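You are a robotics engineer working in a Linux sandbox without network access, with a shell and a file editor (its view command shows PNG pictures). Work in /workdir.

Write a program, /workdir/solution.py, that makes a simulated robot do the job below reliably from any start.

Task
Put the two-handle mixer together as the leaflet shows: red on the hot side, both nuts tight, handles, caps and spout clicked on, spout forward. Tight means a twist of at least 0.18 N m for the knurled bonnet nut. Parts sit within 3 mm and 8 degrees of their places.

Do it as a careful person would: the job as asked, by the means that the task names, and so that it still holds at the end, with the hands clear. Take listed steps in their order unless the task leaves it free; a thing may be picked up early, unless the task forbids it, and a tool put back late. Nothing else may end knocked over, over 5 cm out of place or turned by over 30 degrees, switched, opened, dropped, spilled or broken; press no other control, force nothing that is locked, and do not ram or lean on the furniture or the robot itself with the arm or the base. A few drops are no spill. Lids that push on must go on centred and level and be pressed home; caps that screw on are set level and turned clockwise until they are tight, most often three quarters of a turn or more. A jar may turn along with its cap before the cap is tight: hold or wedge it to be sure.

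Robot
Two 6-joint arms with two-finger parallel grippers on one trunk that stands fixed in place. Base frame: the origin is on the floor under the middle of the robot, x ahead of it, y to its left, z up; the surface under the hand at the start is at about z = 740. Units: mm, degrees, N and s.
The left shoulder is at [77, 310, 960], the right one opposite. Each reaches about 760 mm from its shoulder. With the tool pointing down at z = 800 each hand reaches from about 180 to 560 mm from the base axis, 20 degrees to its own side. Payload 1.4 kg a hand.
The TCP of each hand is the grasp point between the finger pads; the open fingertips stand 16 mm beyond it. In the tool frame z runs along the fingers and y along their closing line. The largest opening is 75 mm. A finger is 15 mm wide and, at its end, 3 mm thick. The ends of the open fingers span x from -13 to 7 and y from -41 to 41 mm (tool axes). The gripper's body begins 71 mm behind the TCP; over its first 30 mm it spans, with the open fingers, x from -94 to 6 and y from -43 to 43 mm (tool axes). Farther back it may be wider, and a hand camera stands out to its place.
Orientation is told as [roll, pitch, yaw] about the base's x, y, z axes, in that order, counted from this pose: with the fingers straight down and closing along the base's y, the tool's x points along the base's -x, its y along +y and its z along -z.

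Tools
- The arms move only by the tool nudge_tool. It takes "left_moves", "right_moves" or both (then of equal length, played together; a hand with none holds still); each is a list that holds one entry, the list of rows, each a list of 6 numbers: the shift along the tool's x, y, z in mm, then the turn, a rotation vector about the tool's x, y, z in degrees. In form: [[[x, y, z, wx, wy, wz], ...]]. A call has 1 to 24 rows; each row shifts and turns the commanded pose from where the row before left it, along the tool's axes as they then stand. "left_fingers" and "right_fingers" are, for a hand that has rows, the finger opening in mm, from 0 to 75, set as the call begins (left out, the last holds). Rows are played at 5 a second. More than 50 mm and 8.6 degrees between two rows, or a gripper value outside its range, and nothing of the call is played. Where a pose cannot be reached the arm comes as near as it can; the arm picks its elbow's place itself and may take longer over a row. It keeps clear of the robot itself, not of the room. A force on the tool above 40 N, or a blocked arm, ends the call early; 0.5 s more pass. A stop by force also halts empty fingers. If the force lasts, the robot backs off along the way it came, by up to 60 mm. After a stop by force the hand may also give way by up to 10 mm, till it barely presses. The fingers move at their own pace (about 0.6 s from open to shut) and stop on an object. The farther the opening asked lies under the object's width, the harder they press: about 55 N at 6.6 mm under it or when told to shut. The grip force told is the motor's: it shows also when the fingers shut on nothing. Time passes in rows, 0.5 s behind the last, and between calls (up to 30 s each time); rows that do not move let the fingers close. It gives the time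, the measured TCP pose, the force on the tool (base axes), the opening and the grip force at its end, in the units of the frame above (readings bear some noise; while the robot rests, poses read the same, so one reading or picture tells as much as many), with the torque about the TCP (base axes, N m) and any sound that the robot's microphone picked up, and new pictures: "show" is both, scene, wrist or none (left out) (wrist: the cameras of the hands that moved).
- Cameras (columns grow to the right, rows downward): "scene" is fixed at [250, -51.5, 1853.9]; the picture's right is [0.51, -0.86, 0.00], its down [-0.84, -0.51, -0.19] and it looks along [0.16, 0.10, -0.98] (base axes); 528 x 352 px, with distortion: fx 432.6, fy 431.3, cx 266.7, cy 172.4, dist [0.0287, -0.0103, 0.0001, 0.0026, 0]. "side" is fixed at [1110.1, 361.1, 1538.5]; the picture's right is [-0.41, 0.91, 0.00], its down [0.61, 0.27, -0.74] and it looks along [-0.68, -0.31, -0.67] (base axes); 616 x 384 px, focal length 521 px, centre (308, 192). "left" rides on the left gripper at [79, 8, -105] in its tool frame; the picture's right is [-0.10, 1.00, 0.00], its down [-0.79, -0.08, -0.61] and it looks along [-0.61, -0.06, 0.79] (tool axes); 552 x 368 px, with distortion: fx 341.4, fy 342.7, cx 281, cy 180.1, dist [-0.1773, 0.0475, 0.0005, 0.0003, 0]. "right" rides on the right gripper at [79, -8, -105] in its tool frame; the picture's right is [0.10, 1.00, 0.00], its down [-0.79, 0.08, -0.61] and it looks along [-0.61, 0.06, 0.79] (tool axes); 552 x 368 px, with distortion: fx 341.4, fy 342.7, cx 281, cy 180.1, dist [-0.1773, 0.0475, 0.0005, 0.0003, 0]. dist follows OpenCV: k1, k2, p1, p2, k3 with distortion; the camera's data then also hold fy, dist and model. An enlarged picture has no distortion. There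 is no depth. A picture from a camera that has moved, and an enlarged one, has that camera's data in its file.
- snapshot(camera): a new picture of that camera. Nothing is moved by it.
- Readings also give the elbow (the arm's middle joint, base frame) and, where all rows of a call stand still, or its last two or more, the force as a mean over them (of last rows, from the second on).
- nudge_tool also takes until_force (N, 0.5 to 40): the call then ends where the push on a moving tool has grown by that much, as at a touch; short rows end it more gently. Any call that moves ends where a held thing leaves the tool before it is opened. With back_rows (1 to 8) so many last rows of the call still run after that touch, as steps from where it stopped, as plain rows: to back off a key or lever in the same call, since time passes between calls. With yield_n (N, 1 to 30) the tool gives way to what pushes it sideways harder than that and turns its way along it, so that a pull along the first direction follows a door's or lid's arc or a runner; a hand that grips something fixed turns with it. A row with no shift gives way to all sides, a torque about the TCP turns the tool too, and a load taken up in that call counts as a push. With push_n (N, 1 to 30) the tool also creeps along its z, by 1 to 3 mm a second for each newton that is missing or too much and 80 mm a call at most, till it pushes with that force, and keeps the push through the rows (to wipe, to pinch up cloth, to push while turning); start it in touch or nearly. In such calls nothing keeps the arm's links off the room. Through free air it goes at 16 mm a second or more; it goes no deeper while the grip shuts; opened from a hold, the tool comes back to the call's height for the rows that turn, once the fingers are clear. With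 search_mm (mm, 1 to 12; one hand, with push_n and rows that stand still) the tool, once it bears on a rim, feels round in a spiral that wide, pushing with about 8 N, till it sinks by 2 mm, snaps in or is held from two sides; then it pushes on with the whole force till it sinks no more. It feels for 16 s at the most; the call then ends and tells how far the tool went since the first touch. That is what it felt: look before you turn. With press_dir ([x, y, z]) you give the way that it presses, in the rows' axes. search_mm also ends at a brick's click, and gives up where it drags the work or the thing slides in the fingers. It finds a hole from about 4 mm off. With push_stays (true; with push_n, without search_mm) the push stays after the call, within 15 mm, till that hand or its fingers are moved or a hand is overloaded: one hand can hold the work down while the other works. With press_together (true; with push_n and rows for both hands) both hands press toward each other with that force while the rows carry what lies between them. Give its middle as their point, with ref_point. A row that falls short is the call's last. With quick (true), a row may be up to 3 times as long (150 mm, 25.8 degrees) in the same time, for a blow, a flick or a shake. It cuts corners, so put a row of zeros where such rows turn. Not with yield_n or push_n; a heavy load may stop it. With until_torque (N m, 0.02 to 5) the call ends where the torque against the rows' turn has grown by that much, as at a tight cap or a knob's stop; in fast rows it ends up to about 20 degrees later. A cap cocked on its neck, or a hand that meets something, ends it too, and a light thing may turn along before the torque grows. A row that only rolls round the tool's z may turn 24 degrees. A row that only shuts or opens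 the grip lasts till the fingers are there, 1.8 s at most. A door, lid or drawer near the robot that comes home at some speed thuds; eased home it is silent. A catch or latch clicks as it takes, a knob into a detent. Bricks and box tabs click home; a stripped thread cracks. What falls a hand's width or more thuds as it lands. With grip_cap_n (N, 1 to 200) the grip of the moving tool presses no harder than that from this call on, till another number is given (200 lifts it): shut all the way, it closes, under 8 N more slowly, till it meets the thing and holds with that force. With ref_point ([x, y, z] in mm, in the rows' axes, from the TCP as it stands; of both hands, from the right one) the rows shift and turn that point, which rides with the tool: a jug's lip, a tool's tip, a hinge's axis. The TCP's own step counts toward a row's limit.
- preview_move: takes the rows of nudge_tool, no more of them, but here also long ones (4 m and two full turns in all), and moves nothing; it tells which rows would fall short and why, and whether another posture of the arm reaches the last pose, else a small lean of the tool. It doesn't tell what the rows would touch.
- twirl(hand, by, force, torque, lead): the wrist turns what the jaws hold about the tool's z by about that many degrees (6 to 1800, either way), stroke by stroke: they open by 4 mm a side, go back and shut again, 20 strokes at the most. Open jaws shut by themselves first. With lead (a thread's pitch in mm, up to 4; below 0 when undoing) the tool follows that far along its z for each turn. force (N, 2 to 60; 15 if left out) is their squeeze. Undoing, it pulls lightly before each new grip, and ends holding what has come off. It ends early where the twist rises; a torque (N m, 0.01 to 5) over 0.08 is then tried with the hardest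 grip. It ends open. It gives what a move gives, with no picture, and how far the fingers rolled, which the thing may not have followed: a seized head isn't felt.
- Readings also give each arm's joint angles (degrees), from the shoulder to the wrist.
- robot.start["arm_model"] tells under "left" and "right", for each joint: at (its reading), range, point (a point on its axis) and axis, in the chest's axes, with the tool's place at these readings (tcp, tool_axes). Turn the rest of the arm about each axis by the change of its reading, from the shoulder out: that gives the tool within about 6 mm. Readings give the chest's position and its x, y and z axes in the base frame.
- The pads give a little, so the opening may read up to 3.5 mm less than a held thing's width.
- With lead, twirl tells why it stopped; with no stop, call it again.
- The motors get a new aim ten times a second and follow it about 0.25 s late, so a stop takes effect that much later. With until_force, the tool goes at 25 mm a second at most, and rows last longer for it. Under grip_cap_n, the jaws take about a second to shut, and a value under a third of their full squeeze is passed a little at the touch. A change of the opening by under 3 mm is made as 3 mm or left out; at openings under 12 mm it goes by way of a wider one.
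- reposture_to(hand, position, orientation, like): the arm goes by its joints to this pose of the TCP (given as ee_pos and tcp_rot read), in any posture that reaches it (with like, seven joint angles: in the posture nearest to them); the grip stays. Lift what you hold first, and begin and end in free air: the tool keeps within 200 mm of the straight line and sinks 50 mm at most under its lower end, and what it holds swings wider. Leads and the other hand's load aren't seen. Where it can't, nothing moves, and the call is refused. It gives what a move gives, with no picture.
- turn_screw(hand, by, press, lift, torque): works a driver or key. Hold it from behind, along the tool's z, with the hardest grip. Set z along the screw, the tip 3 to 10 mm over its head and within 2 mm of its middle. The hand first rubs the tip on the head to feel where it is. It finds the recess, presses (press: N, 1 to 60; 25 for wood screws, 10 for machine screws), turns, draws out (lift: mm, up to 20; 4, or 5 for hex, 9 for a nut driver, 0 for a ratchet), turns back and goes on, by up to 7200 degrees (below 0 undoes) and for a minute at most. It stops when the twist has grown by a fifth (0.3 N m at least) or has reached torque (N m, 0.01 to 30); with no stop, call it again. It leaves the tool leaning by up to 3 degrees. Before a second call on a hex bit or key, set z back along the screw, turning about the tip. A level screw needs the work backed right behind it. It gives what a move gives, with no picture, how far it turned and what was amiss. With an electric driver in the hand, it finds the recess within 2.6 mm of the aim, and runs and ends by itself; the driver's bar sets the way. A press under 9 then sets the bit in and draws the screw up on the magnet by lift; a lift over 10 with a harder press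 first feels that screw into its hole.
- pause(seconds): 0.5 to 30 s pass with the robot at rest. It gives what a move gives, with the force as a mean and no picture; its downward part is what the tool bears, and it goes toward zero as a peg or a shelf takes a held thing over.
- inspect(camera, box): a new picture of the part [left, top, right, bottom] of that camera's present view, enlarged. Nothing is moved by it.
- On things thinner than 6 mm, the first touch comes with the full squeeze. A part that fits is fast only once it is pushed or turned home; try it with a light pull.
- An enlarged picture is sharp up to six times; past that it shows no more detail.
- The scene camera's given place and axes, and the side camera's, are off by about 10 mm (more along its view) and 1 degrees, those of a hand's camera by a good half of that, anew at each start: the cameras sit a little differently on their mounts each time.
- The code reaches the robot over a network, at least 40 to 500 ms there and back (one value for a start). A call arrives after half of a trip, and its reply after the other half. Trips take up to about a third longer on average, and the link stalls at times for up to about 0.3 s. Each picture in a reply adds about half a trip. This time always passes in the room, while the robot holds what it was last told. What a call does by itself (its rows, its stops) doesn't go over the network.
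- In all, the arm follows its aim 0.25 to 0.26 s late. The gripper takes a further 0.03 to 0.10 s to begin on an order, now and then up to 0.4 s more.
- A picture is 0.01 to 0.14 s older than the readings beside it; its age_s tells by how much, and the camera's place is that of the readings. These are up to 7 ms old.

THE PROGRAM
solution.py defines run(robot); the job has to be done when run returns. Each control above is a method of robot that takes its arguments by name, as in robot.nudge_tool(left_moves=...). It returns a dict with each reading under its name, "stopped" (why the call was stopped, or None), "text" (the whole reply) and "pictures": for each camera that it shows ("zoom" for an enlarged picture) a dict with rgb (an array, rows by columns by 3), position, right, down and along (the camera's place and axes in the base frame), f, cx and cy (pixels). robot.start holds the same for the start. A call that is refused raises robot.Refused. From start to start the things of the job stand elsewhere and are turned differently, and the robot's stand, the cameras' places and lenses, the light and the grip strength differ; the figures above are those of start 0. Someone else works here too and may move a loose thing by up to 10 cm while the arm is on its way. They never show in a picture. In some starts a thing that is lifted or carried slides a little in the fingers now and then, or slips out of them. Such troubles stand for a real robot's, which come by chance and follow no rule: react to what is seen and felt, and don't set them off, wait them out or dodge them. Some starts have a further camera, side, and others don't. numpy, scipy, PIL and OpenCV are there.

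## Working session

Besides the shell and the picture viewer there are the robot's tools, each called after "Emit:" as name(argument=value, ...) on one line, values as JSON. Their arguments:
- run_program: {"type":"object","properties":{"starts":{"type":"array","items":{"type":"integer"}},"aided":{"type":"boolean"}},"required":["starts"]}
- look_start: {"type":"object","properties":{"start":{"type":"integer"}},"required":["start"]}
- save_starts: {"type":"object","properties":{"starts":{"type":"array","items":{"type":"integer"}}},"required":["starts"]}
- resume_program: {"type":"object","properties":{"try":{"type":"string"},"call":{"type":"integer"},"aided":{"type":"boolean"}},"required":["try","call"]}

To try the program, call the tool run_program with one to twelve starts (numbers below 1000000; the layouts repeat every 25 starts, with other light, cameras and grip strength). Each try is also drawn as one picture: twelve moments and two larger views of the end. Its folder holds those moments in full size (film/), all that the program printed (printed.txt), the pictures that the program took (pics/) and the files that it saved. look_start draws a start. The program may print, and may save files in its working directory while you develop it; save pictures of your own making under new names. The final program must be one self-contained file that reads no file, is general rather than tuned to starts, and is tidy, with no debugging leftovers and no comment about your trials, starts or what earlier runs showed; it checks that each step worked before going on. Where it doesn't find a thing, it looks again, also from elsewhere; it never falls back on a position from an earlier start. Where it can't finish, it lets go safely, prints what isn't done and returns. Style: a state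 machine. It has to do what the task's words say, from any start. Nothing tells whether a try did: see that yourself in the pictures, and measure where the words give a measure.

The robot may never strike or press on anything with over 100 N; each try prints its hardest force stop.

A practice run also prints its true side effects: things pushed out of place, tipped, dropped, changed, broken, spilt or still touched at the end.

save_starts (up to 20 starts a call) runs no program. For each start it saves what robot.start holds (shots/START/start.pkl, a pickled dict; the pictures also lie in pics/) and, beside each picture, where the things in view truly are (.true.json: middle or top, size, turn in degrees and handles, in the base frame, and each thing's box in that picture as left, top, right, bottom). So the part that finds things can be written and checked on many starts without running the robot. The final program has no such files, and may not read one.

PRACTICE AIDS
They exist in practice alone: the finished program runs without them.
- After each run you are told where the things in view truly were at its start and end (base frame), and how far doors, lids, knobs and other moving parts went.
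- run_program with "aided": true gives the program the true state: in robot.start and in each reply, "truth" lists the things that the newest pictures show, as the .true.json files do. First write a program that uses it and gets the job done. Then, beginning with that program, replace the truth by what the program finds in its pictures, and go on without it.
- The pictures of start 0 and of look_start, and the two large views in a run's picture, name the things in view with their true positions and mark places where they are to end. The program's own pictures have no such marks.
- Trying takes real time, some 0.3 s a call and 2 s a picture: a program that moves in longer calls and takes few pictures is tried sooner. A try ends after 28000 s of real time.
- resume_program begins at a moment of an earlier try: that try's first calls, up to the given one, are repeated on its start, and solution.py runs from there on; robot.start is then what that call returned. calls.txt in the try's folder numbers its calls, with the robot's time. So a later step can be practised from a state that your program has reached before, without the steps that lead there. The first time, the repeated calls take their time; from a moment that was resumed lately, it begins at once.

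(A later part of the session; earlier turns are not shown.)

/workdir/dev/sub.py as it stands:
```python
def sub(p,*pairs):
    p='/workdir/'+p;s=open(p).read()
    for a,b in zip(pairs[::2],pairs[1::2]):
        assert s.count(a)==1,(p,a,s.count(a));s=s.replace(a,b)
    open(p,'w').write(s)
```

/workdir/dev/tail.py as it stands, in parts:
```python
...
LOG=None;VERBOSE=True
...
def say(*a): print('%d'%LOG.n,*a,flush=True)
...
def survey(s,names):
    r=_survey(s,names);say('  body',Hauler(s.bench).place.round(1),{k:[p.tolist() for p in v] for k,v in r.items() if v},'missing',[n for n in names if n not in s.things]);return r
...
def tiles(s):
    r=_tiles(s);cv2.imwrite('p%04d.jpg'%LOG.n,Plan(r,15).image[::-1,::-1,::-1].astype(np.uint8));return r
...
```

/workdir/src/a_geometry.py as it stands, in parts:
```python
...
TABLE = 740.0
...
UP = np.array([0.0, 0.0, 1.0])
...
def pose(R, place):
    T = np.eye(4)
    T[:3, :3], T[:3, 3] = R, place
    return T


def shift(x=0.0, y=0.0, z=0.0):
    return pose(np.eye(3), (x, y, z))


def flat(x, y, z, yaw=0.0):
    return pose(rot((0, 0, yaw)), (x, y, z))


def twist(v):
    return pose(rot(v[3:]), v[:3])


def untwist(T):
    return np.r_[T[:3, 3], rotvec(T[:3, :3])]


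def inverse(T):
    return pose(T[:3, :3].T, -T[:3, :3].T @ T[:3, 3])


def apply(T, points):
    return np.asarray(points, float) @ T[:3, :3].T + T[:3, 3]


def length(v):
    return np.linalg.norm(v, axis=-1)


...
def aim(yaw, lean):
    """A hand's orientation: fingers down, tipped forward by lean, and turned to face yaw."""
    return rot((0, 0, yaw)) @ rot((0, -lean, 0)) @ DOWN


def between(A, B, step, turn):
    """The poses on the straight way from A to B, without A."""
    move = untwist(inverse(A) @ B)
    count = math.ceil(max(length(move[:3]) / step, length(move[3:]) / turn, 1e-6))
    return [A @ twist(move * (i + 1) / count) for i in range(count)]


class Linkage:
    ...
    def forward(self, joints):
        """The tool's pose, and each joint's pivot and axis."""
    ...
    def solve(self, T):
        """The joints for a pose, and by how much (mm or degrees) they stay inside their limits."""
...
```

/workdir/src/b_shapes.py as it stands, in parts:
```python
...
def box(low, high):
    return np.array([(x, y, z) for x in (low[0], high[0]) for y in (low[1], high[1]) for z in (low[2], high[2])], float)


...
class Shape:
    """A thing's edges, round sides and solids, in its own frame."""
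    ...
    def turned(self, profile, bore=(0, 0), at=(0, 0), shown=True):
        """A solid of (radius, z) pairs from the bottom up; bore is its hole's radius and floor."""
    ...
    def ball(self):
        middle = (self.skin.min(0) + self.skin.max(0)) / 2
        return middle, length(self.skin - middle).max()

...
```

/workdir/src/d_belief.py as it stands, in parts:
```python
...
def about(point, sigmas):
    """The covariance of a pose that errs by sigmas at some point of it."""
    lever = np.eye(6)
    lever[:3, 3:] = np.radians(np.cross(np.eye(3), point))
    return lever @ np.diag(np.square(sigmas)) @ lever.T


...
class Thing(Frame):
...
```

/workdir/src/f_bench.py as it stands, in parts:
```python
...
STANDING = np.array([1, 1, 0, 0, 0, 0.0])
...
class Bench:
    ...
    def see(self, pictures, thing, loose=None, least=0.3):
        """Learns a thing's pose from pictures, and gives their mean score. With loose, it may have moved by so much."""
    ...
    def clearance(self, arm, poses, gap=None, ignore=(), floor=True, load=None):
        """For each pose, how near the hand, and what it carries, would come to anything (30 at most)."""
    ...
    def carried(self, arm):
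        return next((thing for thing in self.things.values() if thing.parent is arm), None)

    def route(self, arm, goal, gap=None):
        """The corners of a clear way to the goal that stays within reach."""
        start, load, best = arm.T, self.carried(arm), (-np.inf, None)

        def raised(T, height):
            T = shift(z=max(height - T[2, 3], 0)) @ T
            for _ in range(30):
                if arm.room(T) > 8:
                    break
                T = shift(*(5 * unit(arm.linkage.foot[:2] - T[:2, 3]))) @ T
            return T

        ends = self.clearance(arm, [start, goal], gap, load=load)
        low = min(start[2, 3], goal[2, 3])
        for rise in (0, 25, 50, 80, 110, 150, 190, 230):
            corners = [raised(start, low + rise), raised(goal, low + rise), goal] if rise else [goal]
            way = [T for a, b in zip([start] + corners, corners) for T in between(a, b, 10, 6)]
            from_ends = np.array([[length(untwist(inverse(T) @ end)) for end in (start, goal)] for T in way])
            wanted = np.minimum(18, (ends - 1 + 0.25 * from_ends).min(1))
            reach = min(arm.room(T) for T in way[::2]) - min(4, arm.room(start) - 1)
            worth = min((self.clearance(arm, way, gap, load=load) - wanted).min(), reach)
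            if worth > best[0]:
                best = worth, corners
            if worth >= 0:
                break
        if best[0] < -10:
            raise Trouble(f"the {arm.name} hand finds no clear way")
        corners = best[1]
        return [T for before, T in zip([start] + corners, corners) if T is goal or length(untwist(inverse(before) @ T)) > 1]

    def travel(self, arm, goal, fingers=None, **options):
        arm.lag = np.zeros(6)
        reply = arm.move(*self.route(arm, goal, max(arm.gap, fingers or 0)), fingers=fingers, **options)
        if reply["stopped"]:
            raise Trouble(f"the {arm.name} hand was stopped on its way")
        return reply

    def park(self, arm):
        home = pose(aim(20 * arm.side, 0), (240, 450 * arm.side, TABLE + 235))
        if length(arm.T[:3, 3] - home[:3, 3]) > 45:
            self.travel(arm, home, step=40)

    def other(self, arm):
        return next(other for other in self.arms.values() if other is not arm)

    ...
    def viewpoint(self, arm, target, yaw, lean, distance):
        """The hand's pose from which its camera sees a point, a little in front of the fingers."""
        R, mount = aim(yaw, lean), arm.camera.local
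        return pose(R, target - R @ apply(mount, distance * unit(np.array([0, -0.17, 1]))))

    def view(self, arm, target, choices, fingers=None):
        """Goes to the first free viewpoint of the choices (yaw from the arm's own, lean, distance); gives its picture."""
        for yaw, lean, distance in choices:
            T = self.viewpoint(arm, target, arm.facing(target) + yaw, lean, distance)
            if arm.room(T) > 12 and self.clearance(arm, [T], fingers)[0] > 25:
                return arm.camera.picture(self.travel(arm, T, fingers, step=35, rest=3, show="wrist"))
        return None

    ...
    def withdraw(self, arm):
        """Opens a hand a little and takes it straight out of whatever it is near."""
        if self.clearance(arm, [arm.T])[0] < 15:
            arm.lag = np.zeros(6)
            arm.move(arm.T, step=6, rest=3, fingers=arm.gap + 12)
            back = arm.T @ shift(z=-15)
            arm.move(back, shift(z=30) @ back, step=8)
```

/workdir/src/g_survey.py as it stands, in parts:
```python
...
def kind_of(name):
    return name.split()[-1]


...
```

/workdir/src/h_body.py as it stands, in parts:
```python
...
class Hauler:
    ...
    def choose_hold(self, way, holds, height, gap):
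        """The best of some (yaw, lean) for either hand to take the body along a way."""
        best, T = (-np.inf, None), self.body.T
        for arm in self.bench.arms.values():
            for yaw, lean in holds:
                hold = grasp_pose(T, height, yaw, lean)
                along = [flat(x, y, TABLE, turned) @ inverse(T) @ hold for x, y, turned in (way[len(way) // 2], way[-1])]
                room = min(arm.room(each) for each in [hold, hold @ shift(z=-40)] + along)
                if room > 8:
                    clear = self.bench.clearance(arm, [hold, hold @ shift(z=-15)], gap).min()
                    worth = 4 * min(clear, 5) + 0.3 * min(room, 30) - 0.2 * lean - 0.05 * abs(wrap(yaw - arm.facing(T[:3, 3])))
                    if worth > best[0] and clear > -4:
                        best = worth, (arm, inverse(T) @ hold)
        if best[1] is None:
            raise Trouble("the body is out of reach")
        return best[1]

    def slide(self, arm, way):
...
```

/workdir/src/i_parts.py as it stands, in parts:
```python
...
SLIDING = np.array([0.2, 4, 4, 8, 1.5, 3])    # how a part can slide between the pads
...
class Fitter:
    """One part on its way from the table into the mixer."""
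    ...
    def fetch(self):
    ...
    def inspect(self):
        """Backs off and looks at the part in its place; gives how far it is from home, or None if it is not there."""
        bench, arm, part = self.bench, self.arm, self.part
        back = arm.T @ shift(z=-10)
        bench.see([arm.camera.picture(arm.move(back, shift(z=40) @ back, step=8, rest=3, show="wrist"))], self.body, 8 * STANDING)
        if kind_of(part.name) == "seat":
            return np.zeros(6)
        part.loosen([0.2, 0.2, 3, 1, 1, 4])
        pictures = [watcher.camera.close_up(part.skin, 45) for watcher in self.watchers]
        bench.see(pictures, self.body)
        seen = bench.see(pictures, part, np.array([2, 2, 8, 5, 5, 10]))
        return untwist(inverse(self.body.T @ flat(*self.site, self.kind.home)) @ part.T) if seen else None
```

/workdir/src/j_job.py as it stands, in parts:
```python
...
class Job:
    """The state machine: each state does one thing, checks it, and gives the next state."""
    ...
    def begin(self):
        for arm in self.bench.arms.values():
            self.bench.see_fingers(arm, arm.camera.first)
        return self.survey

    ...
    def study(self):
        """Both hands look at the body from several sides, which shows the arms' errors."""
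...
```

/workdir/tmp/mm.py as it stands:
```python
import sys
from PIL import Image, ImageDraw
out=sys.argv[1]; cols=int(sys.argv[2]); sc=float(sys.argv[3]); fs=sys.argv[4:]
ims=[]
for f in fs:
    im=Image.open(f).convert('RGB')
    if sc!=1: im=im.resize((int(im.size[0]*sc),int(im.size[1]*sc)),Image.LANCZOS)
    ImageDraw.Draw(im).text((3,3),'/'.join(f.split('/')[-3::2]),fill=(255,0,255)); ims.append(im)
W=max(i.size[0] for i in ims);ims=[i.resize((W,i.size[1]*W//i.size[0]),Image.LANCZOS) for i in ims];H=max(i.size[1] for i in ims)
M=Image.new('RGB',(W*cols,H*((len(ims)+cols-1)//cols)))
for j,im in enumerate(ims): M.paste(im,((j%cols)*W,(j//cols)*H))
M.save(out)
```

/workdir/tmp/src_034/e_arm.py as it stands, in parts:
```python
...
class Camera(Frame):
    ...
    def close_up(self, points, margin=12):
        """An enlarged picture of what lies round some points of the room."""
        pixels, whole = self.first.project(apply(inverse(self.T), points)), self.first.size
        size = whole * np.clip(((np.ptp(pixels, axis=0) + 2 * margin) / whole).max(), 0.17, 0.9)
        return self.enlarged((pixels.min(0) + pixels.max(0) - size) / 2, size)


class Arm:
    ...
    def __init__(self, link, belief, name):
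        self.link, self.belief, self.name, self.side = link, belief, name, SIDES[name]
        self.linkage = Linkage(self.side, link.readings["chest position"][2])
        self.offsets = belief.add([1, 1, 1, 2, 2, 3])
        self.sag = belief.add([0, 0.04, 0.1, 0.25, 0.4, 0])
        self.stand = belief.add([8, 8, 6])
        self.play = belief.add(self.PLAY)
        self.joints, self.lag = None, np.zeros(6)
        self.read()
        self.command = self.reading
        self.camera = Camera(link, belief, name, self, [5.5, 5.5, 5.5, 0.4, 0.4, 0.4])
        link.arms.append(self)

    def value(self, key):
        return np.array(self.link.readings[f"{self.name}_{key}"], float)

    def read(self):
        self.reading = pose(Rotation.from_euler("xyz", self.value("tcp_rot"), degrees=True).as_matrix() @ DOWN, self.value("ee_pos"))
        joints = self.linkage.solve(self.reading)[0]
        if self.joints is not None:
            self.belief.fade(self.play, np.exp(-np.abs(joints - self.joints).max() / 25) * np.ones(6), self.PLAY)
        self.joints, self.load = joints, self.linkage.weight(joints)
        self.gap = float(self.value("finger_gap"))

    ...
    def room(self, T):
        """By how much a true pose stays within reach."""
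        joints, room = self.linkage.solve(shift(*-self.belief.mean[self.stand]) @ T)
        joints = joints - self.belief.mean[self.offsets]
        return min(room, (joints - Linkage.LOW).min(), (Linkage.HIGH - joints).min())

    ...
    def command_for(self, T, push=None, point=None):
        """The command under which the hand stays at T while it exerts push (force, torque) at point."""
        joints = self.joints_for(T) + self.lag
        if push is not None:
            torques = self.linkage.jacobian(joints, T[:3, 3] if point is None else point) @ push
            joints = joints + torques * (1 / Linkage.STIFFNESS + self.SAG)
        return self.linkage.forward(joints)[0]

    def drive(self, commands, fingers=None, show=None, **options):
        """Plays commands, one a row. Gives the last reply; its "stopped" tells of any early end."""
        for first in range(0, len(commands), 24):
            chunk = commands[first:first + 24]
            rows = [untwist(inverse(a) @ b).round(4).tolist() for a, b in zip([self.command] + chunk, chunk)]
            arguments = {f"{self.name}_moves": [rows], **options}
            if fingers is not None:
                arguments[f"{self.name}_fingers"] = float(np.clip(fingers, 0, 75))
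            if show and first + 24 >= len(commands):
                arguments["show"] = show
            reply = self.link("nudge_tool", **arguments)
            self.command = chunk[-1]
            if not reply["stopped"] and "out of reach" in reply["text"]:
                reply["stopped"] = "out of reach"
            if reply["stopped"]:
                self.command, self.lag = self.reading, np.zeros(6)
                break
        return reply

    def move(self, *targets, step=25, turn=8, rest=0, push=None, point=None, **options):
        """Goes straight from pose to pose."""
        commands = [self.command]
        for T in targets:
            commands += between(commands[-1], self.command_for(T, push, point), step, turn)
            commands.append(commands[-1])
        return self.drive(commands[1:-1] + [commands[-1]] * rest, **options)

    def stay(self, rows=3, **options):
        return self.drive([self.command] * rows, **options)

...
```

View /workdir/tmp/a.png

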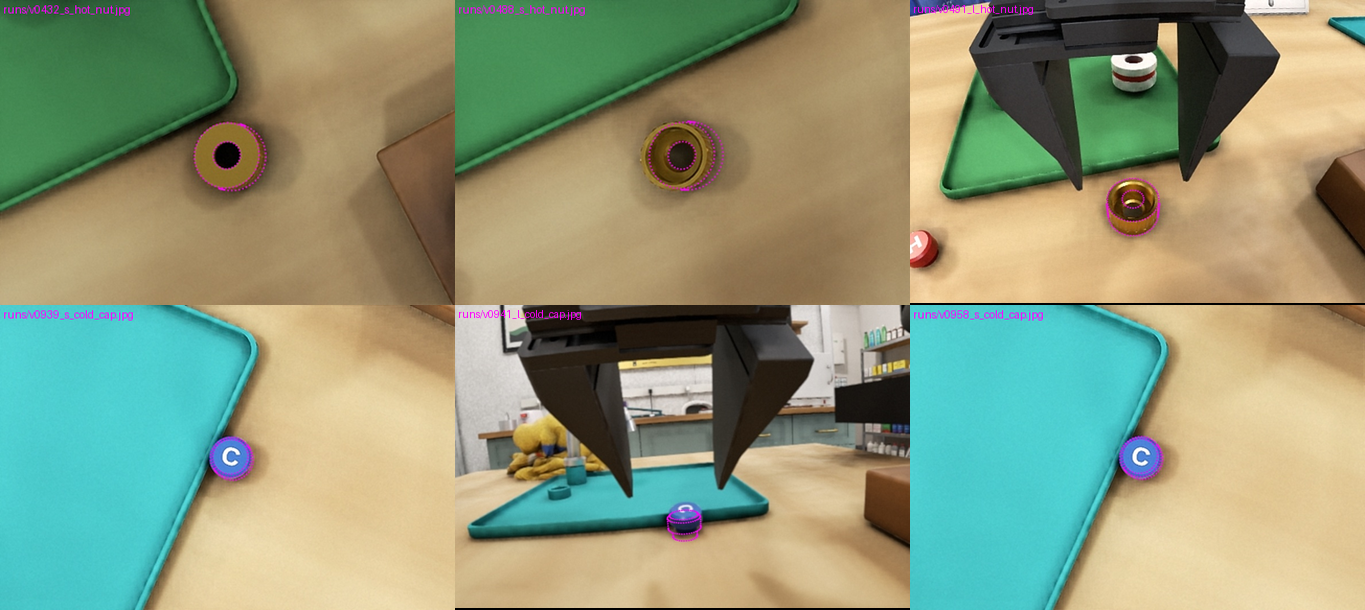

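```bash
cd /workdir; cp -r src tmp/src_036; cat dev/sub.py dev/x16.py; python3 - <<'P'
exec(open('dev/sub.py').read())
sub('src/e_arm.py',
"""        self.joints, self.lag = None, np.zeros(6)
""","""        self.joints, self.lag, self.adrift = None, np.zeros(6), False
""",
"""                self.command, self.lag = self.reading, np.zeros(6)
                break
        return reply
""","""                self.command, self.lag, self.adrift = self.reading, np.zeros(6), True
                break
        return reply

    def anchor(self):
        \"\"\"Rows count from the commanded pose, which a stop leaves only roughly known. This sets it anew, in free air.\"\"\"
        self.command, self.adrift = self.reading, False
        self.link("reposture_to", hand=self.name, position=self.value("ee_pos").tolist(),
                  orientation=self.value("tcp_rot").tolist(), like=self.value("joint angles").tolist())

    def swing(self, A, B):
        \"\"\"Some poses on the way from A to B along which all joints turn evenly, and so stay inside their limits.\"\"\"
        stand = shift(*self.belief.mean[self.stand])
        a, b = (self.linkage.solve(inverse(stand) @ T)[0] for T in (A, B))
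        return [stand @ self.linkage.forward(joints)[0] for joints in np.linspace(a, b, int(np.abs(b - a).max() / 20) + 2)[1:-1]] + [B]
""",
"""        \"\"\"Goes straight from pose to pose.\"\"\"
        commands = [self.command]
        for T in targets:
            commands += between(commands[-1], self.command_for(T, push, point), step, turn)
            commands.append(commands[-1])
        return self.drive(commands[1:-1] + [commands[-1]] * rest, **options)
""","""        \"\"\"Goes straight from pose to pose; a pose given twice is not cut short.\"\"\"
        commands = [self.command]
        for T in targets:
            commands += between(commands[-1], self.command_for(T, push, point), step, turn)
        return self.drive(commands[1:] + [commands[-1]] * rest, **options)
""")
sub('src/f_bench.py',
"""            corners = [raised(start, low + rise), raised(goal, low + rise), goal] if rise else [goal]
            way = [T for a, b in zip([start] + corners, corners) for T in between(a, b, 10, 6)]
""","""            first, last = (raised(T, low + rise) if rise and T[2, 3] < low + rise else T for T in (start, goal))
            corners = [first] * 2 * (first is not start) + arm.swing(first, last) + [last, goal] * (last is not goal)
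            way = [T for a, b in zip([start] + corners, corners) for T in between(a, b, 10, 6)]
""",
"""            reach = min(arm.room(T) for T in way[::2]) - min(4, arm.room(start) - 1)
            worth = min((self.clearance(arm, way, gap, load=load) - wanted).min(), reach)
""","""            reach = min(arm.room(T) for T in way[::2]) - min(4, arm.room(start) - 1)
            worth = min((self.clearance(arm, way, gap, load=load) - wanted).min(), 5 * reach)
""",
"""        corners = best[1]
        return [T for before, T in zip([start] + corners, corners) if T is goal or length(untwist(inverse(before) @ T)) > 1]
""","""        return best[1]
""",
"""        arm.lag = np.zeros(6)
        reply = arm.move(*self.route(""","""        if arm.adrift and self.clearance(arm, [arm.T], load=self.carried(arm))[0] > 15:
            arm.anchor()
        arm.lag = np.zeros(6)
        reply = arm.move(*self.route(""",
"arm.move(back, shift(z=30) @ back, step=8)","arm.move(back, back, shift(z=30) @ back, step=8)")
sub('src/i_parts.py',"arm.move(back, shift(z=40) @ back,","arm.move(back, back, shift(z=40) @ back,")
P
cat > dev/x17.py <<'P'

def main(R):
    job=Job(R);b=job.bench;job.begin();job.survey();job.study();job.surveyor.survey(job.todo)
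    L,Rt=b.arms['left'],b.arms['right'];rng=np.random.default_rng(int(abs(R.start['left_ee_pos'][0])*10))
    def lagof(a): return untwist(inverse(a.command)@a.reading).round(1)
    spots=[pose(aim(0,0),(330,300,900)),pose(aim(-30,20),(480,200,880)),pose(aim(10,0),(260,400,950))]
    def tour(tag):
        out=[]
        for T in spots: b.travel(L,T,rest=3);out.append(lagof(L))
        say('TOUR',tag,*out)
    tour('fresh')
    L.command=L.command@twist(np.array([8,-6,5,2,-2,1.]));tour('spoilt')
    r0=L.reading;t0=b.link.readings['clock'];L.anchor();say('ANCHOR moved',untwist(inverse(r0)@L.reading).round(1),'dt',b.link.readings['clock']-t0,b.link.readings['text'][:0]);tour('anchored')
    if rng.random()<2 and R.start['left_ee_pos'][0]:
      for yaw,lean,y,z in [(-22,35,30,815),(0,45,150,800),(-30,0,80,780),(-30,0,0,850),(-60,40,80,860),(-22,35,30,900),(-22,35,0,980),(0,20,300,800),(60,10,80,830),(-100,20,80,830)]:
        Ts=[pose(aim(yaw,lean),(x,y,z)) for x in range(360,120,-10)]
        cs=[L.command]+[L.command_for(T) for T in Ts]
        r=R.preview_move(left_moves=[[untwist(inverse(a)@c).round(3).tolist() for a,c in zip(cs,cs[1:])]])
        say('PREV',yaw,lean,y,z,'clear',b.clearance(L,Ts,50).round(0).astype(int).tolist(),'room',[int(L.room(T)) for T in Ts[::4]])
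    b.park(L)
    data=[]
    for name in ['hot nut','cold nut','hot bell','cold bell','hot handle','cold handle','hot cap','cold cap','cold seat','hot cartridge','spout','rod']:
        try:
            job.surveyor.survey(job.todo);job.todo.remove(name)
            if name not in b.things: continue
            part=b.things[name];b.see([b.scene.close_up(part.skin)],part,3*STANDING)
            f=Fitter(b,name);f.best_turn=lambda arm,grip:(0.0,0.0);f.fetch();arm=f.arm;other=b.other(arm);s=arm.side
            if name.startswith('hot') or name=='cold seat':
                b.travel(arm,pose(aim(-80*s,75),(330,70*s,980)),rest=2)
                mid=apply(part.T,part.shape.ball[0])
                for yaw,lean in ((80,50),(50,50)):
                    T=b.viewpoint(other,mid,yaw*s,lean,230)
                    b.travel(other,T,75,rest=3);pic=other.camera.close_up(part.skin,25)
                    b.see([pic],part,about(f.kind.tip*UP,SLIDING),0.15)
                b.park(other)
            at=np.array([rng.uniform(280,400),s*rng.uniform(100,380)])
            b.travel(arm,pose(aim(rng.uniform(-70,10)*s,rng.uniform(10,70)),(*at,740+f.kind.tip+rng.uniform(70,110))),rest=1)
            at=part.T[:3,3];arm.stay(5,fingers=70);b.things.pop(name);part.parent=None
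            b.park(arm);n0=LOG.n;job.surveyor.tiles();n1=LOG.n;tr=list(LOG.truth)
            r=R.snapshot(camera='scene');tr=r['truth']
            key={'nut':'nut','bell':'bell','handle':'handle','cap':'cap','seat':'seat','cartridge':'cartridge','spout':'spout','rod':'rod'}[kind_of(name)]
            c=[t for t in tr if key in t['name']];views=[]
            if c:
                t=min(c,key=lambda t:length(np.array(t['centre'][:2])-at[:2]));say('DROP',name,at.round(0),t['centre'],t['tilt'])
                ctr=np.array(t['centre'],float);a=L if ctr[1]>0 else Rt
                b.things['x']=Thing(b.belief,'x',Shape().turned([(50,0),(50,55)]),flat(*ctr[:2],TABLE),np.zeros(6))
                for yaw in (-45,45):
                    if b.view(a,ctr,[(yaw*k,lean,270) for k in (1,.5) for lean in (0,15,30,45)],75):
                        pic=a.camera.close_up(ctr+box((-55,-55,-15),(55,55,25)),0);views.append((LOG.n,a.camera.T,a.T))
                b.park(a);b.things.pop('x')
            data.append(dict(name=name,at=at,n0=n0,n=n1,truth=tr,cam=b.scene.T,views=views,things={k:v.T for k,v in b.things.items()}))
            pickle.dump(data,open('drops.pkl','wb'))
        except Trouble as e:
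            print('Trouble',name,e)
            for a in b.arms.values():
                if b.carried(a): a.stay(4,fingers=70);p=b.carried(a);p.parent=None;b.things.pop(p.name)
                b.withdraw(a)
P
dev/b.sh dev/x17.py
```

```text
def sub(p,*pairs):
    p='/workdir/'+p;s=open(p).read()
    for a,b in zip(pairs[::2],pairs[1::2]):
        assert s.count(a)==1,(p,a,s.count(a));s=s.replace(a,b)
    open(p,'w').write(s)

def main(R):
    job=Job(R);b=job.bench;state=job.begin
    while state!=job.fetch: state=state()
    rng=np.random.default_rng(int(abs(R.start['left_ee_pos'][0])*1000));out=[]
    order=['spout','rod']+STEPS[:-2]
    for name in order:
        try:
            job.todo=order[order.index(name):]
            job.surveyor.survey(job.todo)
            if name not in b.things: say('missing',name);continue
            n0=LOG.n;job.fetch();f=job.fitter;arm=f.arm
            f.turn=f.best_turn(arm,inverse(f.part.local))[1]
            corners=b.route(arm,f.hand_at(f.kind.entry+15))
            way=[T for p,q in zip([arm.T]+corners,corners) for T in between(p,q,25,8)]
            k=int(rng.integers(1,len(way)-3));arm.lag=np.zeros(6)
            r=arm.drive([arm.command_for(T) for T in way[:k]]);at=f.part.T[:3,3];real=bool(r['stopped'])
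            if not real: arm.drive([arm.command_for(T) for T in way[k:k+3]],fingers=f.kind.width+10)
            b.things.pop(name);b.link('pause',seconds=3)
            for a in b.arms.values(): b.park(a)
            R.snapshot(camera='scene');say('DROP',name,'real' if real else '',at.round(),'k',k,len(way))
            kind=kind_of(name);truth(kind)
            out.append(dict(name=name,at=at,n0=n0,n=LOG.n,truth=LOG.truth,cam=b.scene.T,things={n:t.T for n,t in b.things.items()}))
            pickle.dump(out,open('drops.pkl','wb'))
        except Trouble as t:
            print('Trouble:',t)
            for a in b.arms.values(): b.withdraw(a)
            if name in b.things and b.things[name].parent: b.things.pop(name)
    job.surveyor.tiles()
```

Emit:
run_program(starts=[3,9,14,21], aided=true)

```text
start 3: the program crashed; ended at 344 s after 371 calls; force stops 0; side effects: none; picture: runs/037_start3/film.png
truly, at the start (base frame, mm): faucet body middle [544.0, 4.0, 783.0], turned -119.0 degrees; rubber seat middle [378.0, 278.0, 745.0], turned -34.0 degrees; hot cartridge middle [600.0, 280.0, 775.0], turned -90.0 degrees; cover bell middle [525.0, 340.0, 768.0], turned -90.0 degrees; rubber seat middle [445.0, -330.0, 749.0], turned -90.0 degrees; cold cartridge middle [600.0, -265.0, 775.0], turned -90.0 degrees; cover bell middle [525.0, -210.0, 768.0], turned -90.0 degrees; drain lift rod middle [600.0, 210.0, 794.0], turned -90.0 degrees; knurled bonnet nut middle [375.0, 220.0, 748.0], turned 0.0 degrees; red banded handle middle [477.0, 245.0, 759.0], turned 153.0 degrees; hot index cap middle [290.0, 350.0, 748.0], turned 129.0 degrees; knurled bonnet nut middle [389.0, -168.0, 748.0], turned 163.0 degrees; blue banded handle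 middle [525.0, -290.0, 759.0], turned -90.0 degrees; cold index cap middle [457.0, -241.0, 752.0], turned 37.0 degrees; faucet spout middle [564.0, -335.0, 801.0], turned -90.0 degrees; faucet fittings tray middle [525.0, -270.0, 754.0], turned -90.0 degrees
truly, at the end (base frame, mm): 
Trouble cold handle the right hand finds no clear way
calls 371 real 697 s cpu 59
Traceback (most recent call last):
  File "solution.py", line 1899, in run
    try: (globals().get('main') or (resume if 'CKPT' in globals() else _run))(LOG)
         ~~~~~~~~~~~~~~~~~~~~~~~~~~~~~~~~~~~~~~~~~~~~~~~~~~~~~~~~~~~~~~~~~~~~^^^^^
  File "solution.py", line 1930, in main
    f=Fitter(b,name);f.best_turn=lambda arm,grip:(0.0,0.0);f.fetch();arm=f.arm;other=b.other(arm);s=arm.side
  File "solution.py", line 1424, in __init__
    self.partner = bench.things[f"{side} {self.kind.partner}"] if self.kind.partner else None
                   ~~~~~~~~~~~~^^^^^^^^^^^^^^^^^^^^^^^^^^^^^^^
KeyError: 'hot handle'

start 9: the program crashed; ended at 402 s after 413 calls; force stops 0; side effects: fc index hot on the floor; picture: runs/037_start9/film.png
truly, at the start (base frame, mm): faucet body middle [538.0, -135.0, 783.0], turned -10.0 degrees; rubber seat middle [439.0, 48.0, 745.0], turned 68.0 degrees; hot cartridge middle [614.0, 189.0, 775.0], turned -88.0 degrees; cover bell middle [538.0, 247.0, 768.0], turned -88.0 degrees; rubber seat middle [444.0, -411.0, 749.0], turned -91.0 degrees; cold cartridge middle [600.0, -349.0, 775.0], turned -91.0 degrees; cover bell middle [526.0, -293.0, 768.0], turned -91.0 degrees; drain lift rod middle [616.0, 119.0, 794.0], turned -88.0 degrees; knurled bonnet nut middle [377.0, 40.0, 748.0], turned 4.0 degrees; red banded handle middle [495.0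, 46.0, 755.0], turned 178.0 degrees; hot index cap middle [330.0, 215.0, 748.0], turned -95.0 degrees; knurled bonnet nut middle [465.0, -330.0, 752.0], turned -1.0 degrees; blue banded handle middle [525.0, -373.0, 759.0], turned -91.0 degrees; cold index cap middle [450.0, -273.0, 752.0], turned -117.0 degrees; faucet spout middle [563.0, -418.0, 801.0], turned -91.0 degrees; faucet fittings tray middle [525.0, -353.0, 754.0], turned -91.0 degrees
truly, at the end (base frame, mm): faucet body middle [538.0, -135.0, 783.0], turned -10.0 degrees; rubber seat middle [439.0, 48.0, 745.0], turned 68.0 degrees; hot cartridge middle [614.0, 189.0, 775.0], turned -88.0 degrees; cover bell middle [393.0, 222.0, 762.0], turned -152.0 degrees; rubber seat middle [444.0, -411.0, 749.0], turned -91.0 degrees; cold cartridge middle [600.0, -349.0, 775.0], turned -91.0 degrees; cover bell middle [340.0, -144.0, 764.0], turned -58.0 degrees; drain lift rod middle [616.0, 119.0, 794.0], turned -88.0 degrees; knurled bonnet nut middle [361.0, 201.0, 748.0], turned 3.0 degrees; red banded handle middle [322.0, 222.0, 761.0], turned 43.0 degrees; hot index cap middle [-276.0, 247.0, 8.0], turned 81.0 degrees; knurled bonnet nut middle [359.0, -280.0, 748.0], turned 105.0 degrees; blue banded handle middle [332.0, -192.0, 755.0], turned -112.0 degrees; cold index cap middle [450.0, -273.0, 752.0], turned -117.0 degrees; faucet spout middle [563.0, -418.0, 801.0], turned -91.0 degrees; faucet fittings tray middle [525.0, -353.0, 754.0], turned -91.0 degrees

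calls 413 real 767 s cpu 61
Traceback (most recent call last):
  File "solution.py", line 1899, in run
    try: (globals().get('main') or (resume if 'CKPT' in globals() else _run))(LOG)
         ~~~~~~~~~~~~~~~~~~~~~~~~~~~~~~~~~~~~~~~~~~~~~~~~~~~~~~~~~~~~~~~~~~~~^^^^^
  File "solution.py", line 1930, in main
    f=Fitter(b,name);f.best_turn=lambda arm,grip:(0.0,0.0);f.fetch();arm=f.arm;other=b.other(arm);s=arm.side
  File "solution.py", line 1424, in __init__
    self.partner = bench.things[f"{side} {self.kind.partner}"] if self.kind.partner else None
                   ~~~~~~~~~~~~^^^^^^^^^^^^^^^^^^^^^^^^^^^^^^^
KeyError: 'cold handle'

start 14: the program crashed; ended at 313 s after 309 calls; force stops 0; side effects: none; picture: runs/037_start14/film.png
truly, at the start (base frame, mm): faucet body middle [541.0, 12.0, 783.0], turned 75.0 degrees; rubber seat middle [429.0, 140.0, 745.0], turned 68.0 degrees; hot cartridge middle [600.0, 280.0, 775.0], turned -90.0 degrees; cover bell middle [525.0, 340.0, 768.0], turned -90.0 degrees; rubber seat middle [445.0, -330.0, 749.0], turned -90.0 degrees; cold cartridge middle [600.0, -265.0, 775.0], turned -90.0 degrees; cover bell middle [525.0, -210.0, 768.0], turned -90.0 degrees; drain lift rod middle [600.0, 210.0, 794.0], turned -90.0 degrees; knurled bonnet nut middle [381.0, 188.0, 748.0], turned -176.0 degrees; red banded handle middle [508.0, 219.0, 759.0], turned -136.0 degrees; hot index cap middle [364.0, 393.0, 748.0], turned 122.0 degrees; knurled bonnet nut middle [450.0, -270.0, 752.0], turned -90.0 degrees; blue banded handle middle [525.0, -290.0, 759.0], turned -90.0 degrees; cold index cap middle [384.0, -196.0, 748.0], turned -84.0 degrees; faucet spout middle [564.0, -335.0, 801.0], turned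 -90.0 degrees; faucet fittings tray middle [525.0, -270.0, 754.0], turned -90.0 degrees
truly, at the end (base frame, mm): 
Trouble cold nut the cold nut is not where it was
Trouble cold bell the right hand was stopped on its way
Trouble cold handle the fingers do not get round the cold handle
calls 309 real 641 s cpu 59
Traceback (most recent call last):
  File "solution.py", line 1899, in run
    try: (globals().get('main') or (resume if 'CKPT' in globals() else _run))(LOG)
         ~~~~~~~~~~~~~~~~~~~~~~~~~~~~~~~~~~~~~~~~~~~~~~~~~~~~~~~~~~~~~~~~~~~~^^^^^
  File "solution.py", line 1930, in main
    f=Fitter(b,name);f.best_turn=lambda arm,grip:(0.0,0.0);f.fetch();arm=f.arm;other=b.other(arm);s=arm.side
  File "solution.py", line 1424, in __init__
    self.partner = bench.things[f"{side} {self.kind.partner}"] if self.kind.partner else None
                   ~~~~~~~~~~~~^^^^^^^^^^^^^^^^^^^^^^^^^^^^^^^
KeyError: 'hot handle'

start 21: the program crashed; ended at 361 s after 362 calls; force stops 0; side effects: none; picture: runs/037_start21/film.png
truly, at the start (base frame, mm): faucet body middle [523.0, -106.0, 783.0], turned 41.0 degrees; rubber seat middle [395.0, 205.0, 745.0], turned -110.0 degrees; hot cartridge middle [600.0, 180.0, 775.0], turned -90.0 degrees; cover bell middle [525.0, 240.0, 768.0], turned -90.0 degrees; rubber seat middle [445.0, -430.0, 749.0], turned -90.0 degrees; cold cartridge middle [600.0, -365.0, 775.0], turned -90.0 degrees; cover bell middle [525.0, -310.0, 768.0], turned -90.0 degrees; drain lift rod middle [600.0, 110.0, 794.0], turned -90.0 degrees; knurled bonnet nut middle [379.0, 67.0, 748.0], turned -113.0 degrees; red banded handle middle [498.0, 131.0, 759.0], turned 38.0 degrees; hot index cap middle [425.0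, 321.0, 748.0], turned -113.0 degrees; knurled bonnet nut middle [440.0, -347.0, 752.0], turned 157.0 degrees; blue banded handle middle [525.0, -390.0, 759.0], turned -90.0 degrees; cold index cap middle [381.0, -341.0, 748.0], turned -92.0 degrees; faucet spout middle [564.0, -435.0, 801.0], turned -90.0 degrees; faucet fittings tray middle [525.0, -370.0, 754.0], turned -90.0 degrees
truly, at the end (base frame, mm): faucet body middle [523.0, -106.0, 783.0], turned 41.0 degrees; rubber seat middle [396.0, 206.0, 745.0], turned -110.0 degrees; hot cartridge middle [600.0, 180.0, 775.0], turned -90.0 degrees; cover bell middle [586.0, 244.0, 768.0], turned -88.0 degrees; rubber seat middle [445.0, -430.0, 749.0], turned -90.0 degrees; cold cartridge middle [600.0, -365.0, 775.0], turned -90.0 degrees; cover bell middle [327.0, -107.0, 763.0], turned -28.0 degrees; drain lift rod middle [600.0, 110.0, 794.0], turned -90.0 degrees; knurled bonnet nut middle [363.0, 270.0, 748.0], turned -142.0 degrees; red banded handle middle [425.0, 197.0, 764.0], turned 178.0 degrees; hot index cap middle [425.0, 321.0, 748.0], turned -113.0 degrees; knurled bonnet nut middle [426.0, -214.0, 748.0], turned 163.0 degrees; blue banded handle middle [288.0, -309.0, 761.0], turned -72.0 degrees; cold index cap middle [381.0, -341.0, 748.0], turned -92.0 degrees; faucet spout middle [564.0, -435.0, 801.0], turned -90.0 degrees; faucet fittings tray middle [525.0, -370.0, 754.0], turned -90.0 degrees
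Trouble hot bell the hot bell is not where it was
calls 362 real 711 s cpu 59
Traceback (most recent call last):
  File "solution.py", line 1899, in run
    try: (globals().get('main') or (resume if 'CKPT' in globals() else _run))(LOG)
         ~~~~~~~~~~~~~~~~~~~~~~~~~~~~~~~~~~~~~~~~~~~~~~~~~~~~~~~~~~~~~~~~~~~~^^^^^
  File "solution.py", line 1930, in main
    f=Fitter(b,name);f.best_turn=lambda arm,grip:(0.0,0.0);f.fetch();arm=f.arm;other=b.other(arm);s=arm.side
  File "solution.py", line 1424, in __init__
    self.partner = bench.things[f"{side} {self.kind.partner}"] if self.kind.partner else None
                   ~~~~~~~~~~~~^^^^^^^^^^^^^^^^^^^^^^^^^^^^^^^
KeyError: 'hot handle'
```

```bash
cd /workdir; grep -h "TOUR\|ANCHOR" runs/037_start{3,9}/log.txt | cut -c1-200; grep -h "PREV" runs/037_start3/log.txt | cut -c1-200; grep -h "preview_move" runs/037_start3/log.txt | cut -c1-260;  grep -h "reposture" runs/037_start*/log.txt | cut -c1-260; grep "DROP\|left the tool" runs/037_start*/log.txt | cut -c1-140
```

```text
48 TOUR fresh [ 0.2 -0.6 -2.5  0.1 -0.1  0.2] [ 1.1  1.3 -3.  -0.3  0.  -0.6] [-1.1 -2.4 -0.6  0.3 -0.2  0.3]
51 TOUR spoilt [-4.6 10.1  0.  -1.4  2.3 -1.1] [ 5.8 17.7  6.8 -1.   2.9 -1.2] [-10.5   4.2  -4.2  -2.    1.7  -0.7]
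52 ANCHOR moved [-0.3 -0.3  0.1  0.  -0.1  0.1] dt 0.8000000000000114 
55 TOUR anchored [ 0.7  1.8 -2.3 -0.2 -0.1  0.1] [ 0.9  0.4 -1.  -0.3  0.2 -0.2] [-1.1 -0.1  2.1  0.3 -0.1 -0. ]
48 TOUR fresh [ 0.7 -0.4 -2.   0.3 -0.4 -0. ] [ 2.1 -0.1 -1.5 -0.1  0.2 -0.3] [-1.3 -0.9  0.3  0.  -0.2  0. ]
51 TOUR spoilt [-3.4 10.4  0.2 -1.5  2.6 -1.2] [ 5.9 15.8  6.  -0.6  2.9 -1.4] [-8.5  4.7 -5.  -1.7  1.9 -0.8]
52 ANCHOR moved [-0.2 -0.5  0.2  0.   0.   0. ] dt 0.7000000000000028 
55 TOUR anchored [ 0.8  0.3 -2.7 -0.4 -0.2 -0. ] [ 1.8  0.6 -1.1 -0.3  0.2 -0.4] [-1.8 -1.3  0.8  0.   0.1  0.2]
56 PREV -22 35 30 815 clear [30, 30, 30, 30, 29, 29, 26, 16, 6, 0, 0, 0, -8, -18, -28, -38, -48, -58, -68, -78, -88, -98, -96, -95] room [49, 43, 38, 34, 31, 31]
57 PREV 0 45 150 800 clear [27, 29, 30, 22, 12, 2, -8, -14, -14, -14, -23, -33, -39, -39, -43, -53, -63, -73, -81, -81, -81, -81, -77, -76] room [24, 17, 12, 9, 9, 12]
58 PREV -30 0 80 780 clear [24, 24, 24, 24, 24, 24, 24, 24, 24, 24, 24, 24, 24, 24, 24, 20, 10, 0, -10, -20, -30, -40, -50, -60] room [44, 49, 52, 53, 46, 41]
59 PREV -30 0 0 850 clear [30, 30, 30, 30, 30, 30, 30, 30, 30, 30, 30, 30, 30, 30, 30, 20, 10, 0, -10, -20, -30, -40, -50, -55] room [23, 28, 32, 34, 37, 38]
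60 PREV -60 40 80 860 clear [30, 30, 30, 30, 30, 30, 30, 30, 30, 30, 30, 30, 29, 19, 9, 0, 0, 0, -6, -16, -26, -36, -46, -56] room [41, 33, 27, 21, 17, 14]
61 PREV -22 35 30 900 clear [30, 30, 30, 30, 30, 30, 30, 30, 30, 22, 12, 2, -8, -18, -28, -38, -48, -51, -51, -59, -69, -79, -80, -80] room [58, 53, 48, 45, 43, 42]
62 PREV -22 35 0 980 clear [30, 30, 30, 30, 30, 30, 30, 30, 30, 29, 29, 21, 11, 1, 0, 0, 0, 0, 0, 0, 0, 0, 0, 0] room [46, 46, 44, 41, 37, 33]
63 PREV 0 20 300 800 clear [30, 30, 30, 30, 27, 21, 21, 20, 20, 20, 20, 12, 2, -8, -18, -28, -38, -48, -57, -57, -57, -57, -57, -57] room [37, 28, 20, 12, 5, 0]
64 PREV 60 10 80 830 clear [30, 30, 30, 30, 30, 30, 30, 30, 30, 30, 30, 30, 30, 30, 30, 30, 20, 10, 0, -10, -20, -30, -40, -50] room [22, 18, 13, 7, 0, -8]
65 PREV -100 20 80 830 clear [30, 30, 30, 30, 30, 30, 30, 30, 30, 30, 30, 30, 30, 30, 30, 30, 25, 15, 5, -3, -13, -22, -22, -24] room [50, 54, 47, 40, 34, 29]
   [56] preview_move: left hand would fall short: row 7, 8, 9, 10, 11, 12, 13, 14, 15, 16, 17, 18, 19, 20, 21, 22, 23, 24 (row 7: the arm would meet the robot's body; short by 11.0 mm and 0.0 degrees; no clear posture reaches the last pose from here)
   [57] preview_move: left hand would fall short: row 5, 6, 7, 8, 9, 10, 11, 12, 13, 14, 15, 16, 17, 18, 19, 20, 21, 22, 23, 24 (row 5: the arm would meet the robot's body; short by 6.0 mm and 0.0 degrees; no clear posture reaches the last pose from here)
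   [58] preview_move: left hand would fall short: row 17, 18, 19, 20, 21, 22, 23, 24 (row 17: the arm would meet the robot's body; short by 5.0 mm and 0.0 degrees; no clear posture reaches the last pose from here)
   [59] preview_move: left hand would fall short: row 18, 19, 20, 21, 22, 23, 24 (row 18: the arm would meet the robot's body; short by 8.0 mm and 0.0 degrees; no clear posture reaches the last pose from here)
   [60] preview_move: left hand would fall short: row 17, 18, 19, 20, 21, 22, 23, 24 (row 17: the arm would meet the robot's body; short by 5.0 mm and 0.0 degrees; no clear posture reaches the last pose from here)
   [61] preview_move: every row is in reach
   [62] preview_move: every row is in reach
   [63] preview_move: left hand would fall short: row 14, 15, 16, 17, 18, 19, 20, 21, 22, 23, 24 (row 14: the arm would meet the robot's body; short by 11.0 mm and 0.0 degrees; no clear posture reaches the last pose from here)
   [64] preview_move: left hand would fall short: row 16, 17, 18, 19, 20, 21, 22, 23, 24 (row 16: the arm would meet the robot's body; short by 7.0 mm and 0.0 degrees; no clear posture reaches the last pose from here)
   [65] preview_move: left hand would fall short: row 16, 17, 18, 19, 20, 21, 22, 23, 24 (row 16: the arm would meet the robot's body; short by 9.0 mm and 0.0 degrees; no clear posture reaches the last pose from here)
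runs/037_start14/log.txt:   [209] nudge_tool: stopped in row 8 (right hand): the held thing left the tool; the commanded pose is now the mea
runs/037_start21/log.txt:115 DROP hot nut [366. 270. 807.] [363.0, 270.0, 748.0] 0
runs/037_start21/log.txt:164 DROP cold nut [ 403. -264.  813.] [426.0, -214.0, 748.0] 180
runs/037_start21/log.txt:231 DROP cold bell [ 297. -169.  819.] [327.0, -107.0, 763.0] 95
runs/037_start21/log.txt:288 DROP hot handle [360. 169. 820.] [425.0, 197.0, 764.0] 169
runs/037_start21/log.txt:341 DROP cold handle [ 320. -324.  832.] [288.0, -309.0, 761.0] 85
runs/037_start3/log.txt:118 DROP hot nut [316. 285. 815.] [347.0, 231.0, 748.0] 180
runs/037_start9/log.txt:118 DROP hot nut [346. 219. 839.] [364.0, 202.0, 748.0] 0
runs/037_start9/log.txt:167 DROP cold nut [ 322. -281.  804.] [359.0, -280.0, 748.0] 0
runs/037_start9/log.txt:222 DROP hot bell [373. 278. 795.] [392.0, 224.0, 763.0] 95
runs/037_start9/log.txt:271 DROP cold bell [ 336. -136.  813.] [340.0, -144.0, 764.0] 0
runs/037_start9/log.txt:328 DROP hot handle [357. 258. 806.] [322.0, 222.0, 761.0] 85
runs/037_start9/log.txt:377 DROP cold handle [ 331. -188.  816.] [332.0, -192.0, 755.0] 0
```

```bash
cd /workdir; ls runs/037_start9/ | grep "_r_hot" | tr '\n' ' '; python3 tmp/mm.py tmp/a.png 3 0.6 $(ls runs/037_start9/v*_r_hot_*.jpg | head -8) ; cat dev/meas.py | head -50
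```

```text
v0097_r_hot_nut.jpg v0099_r_hot_nut.jpg v0201_r_hot_bell.jpg v0203_r_hot_bell.jpg v0307_r_hot_handle.jpg v0309_r_hot_handle.jpg # measuring tools on the SEEN records of runs
import pickle,glob,sys,time
exec(''.join(open(f).read() for f in sorted(glob.glob('/workdir/src/*.py'))))
np.set_printoptions(precision=2,suppress=True,linewidth=200)
_c={}
def seen(run):
    if run not in _c:
        f=open(sorted(glob.glob(f'/workdir/runs/{run}*/seen.pkl'),key=len)[0],'rb');_c[run]=[]
        while f.peek(1):
            e=pickle.load(f);_c[run]+=e if isinstance(e,list) else [e]
    return _c[run]
def entry(run,n,name='body'):
    e=[e for e in seen(run) if e['n']==n and e['name']==name][-1]
    raw=cv2.imdecode(e['png'],1);e['pic']=Picture(dict(rgb=raw,**e['data']),None);e['raw']=raw;return e
def hough(pic,T,rs,zs,half):
    """edge strength along rings (r,z); half: 1 front, -1 back"""
    eye=inverse(T)[:3,3];a=math.atan2(eye[1],eye[0])+np.radians(np.linspace(-65,65,40))+(0 if half>0 else np.pi)
    gx,gy=(cv2.Sobel(pic.image,cv2.CV_32F,*o,scale=1/8) for o in ((1,0),(0,1)));out=np.zeros((len(zs),len(rs)))
    for i,z in enumerate(zs):
        P=np.stack([rs[:,None]*np.cos(a),rs[:,None]*np.sin(a),np.full((len(rs),len(a)),z)],-1);u=pic.project(apply(T,P))
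        d=unit(np.gradient(u,axis=1));g=length(sample(gx,u)*-d[...,1:]+sample(gy,u)*d[...,:1]);out[i]=np.sqrt(g).mean(1)**2
    return out
def unwarp(e,T,r=20,z=(-5,70),s=10):
    """the picture on the upright plane through the axis, with a ruler"""
    eye=inverse(T)[:3,3];d=unit(np.cross(UP,eye));X,Z=np.meshgrid(np.arange(-r,r,1/s),np.arange(z[1],z[0],-1/s))
    u=e['pic'].project(apply(T,X[...,None]*d+Z[...,None]*UP)).astype(np.float32);im=cv2.remap(e['raw'],u[...,0],u[...,1],cv2.INTER_CUBIC)
    im=(255*(im/255.)**.7).astype(np.uint8)
    for h in range(z[0]+1,z[1]):
        y=int((z[1]-h)*s);cv2.line(im,(0,y),(14 if h%5==0 else 6,y),(255,0,255))
        if h%5==0:
            cv2.putText(im,str(h),(16,y+4),0,.4,(255,0,255));im[y,40::10]=(255,255,0)
    for x in range(-r,r,5): im[::10,int((x+r)*s)]=(255,255,0)
    return im
def draw(e,items,sc=1.5,crop=None):
    im=cv2.resize(e['raw'],None,fx=sc,fy=sc,interpolation=cv2.INTER_CUBIC);im=(255*(im/255.)**.75).astype(np.uint8);U=[]
    for shape,T,bl in items:
        for u in (Outline(e['pic'],shape,T,bl).pixels+.5)*sc-.5: cv2.circle(im,tuple(int(v) for v in u*16),13,(255,0,255),-1,cv2.LINE_AA,4);U.append(u)
    if crop and U:
        U=np.array(U);lo=np.maximum(U.min(0)-crop,0).astype(int);hi=(U.max(0)+crop).astype(int);im=im[lo[1]:hi[1],lo[0]:hi[0]]
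    return im[::-1,::-1]
def save(ims,cols,h=None,f='/workdir/tmp/a.png'):
    if h: ims=[cv2.resize(i,None,fx=h/max(i.shape[:2]),fy=h/max(i.shape[:2]),interpolation=cv2.INTER_AREA) for i in ims]
    h=max(i.shape[0] for i in ims);w=max(i.shape[1] for i in ims);M=np.zeros((h*((len(ims)+cols-1)//cols),w*cols,3),np.uint8)
    for j,i in enumerate(ims): M[j//cols*h:j//cols*h+i.shape[0],j%cols*w:j%cols*w+i.shape[1]]=i
    cv2.imwrite(f,M[...,::-1])
```

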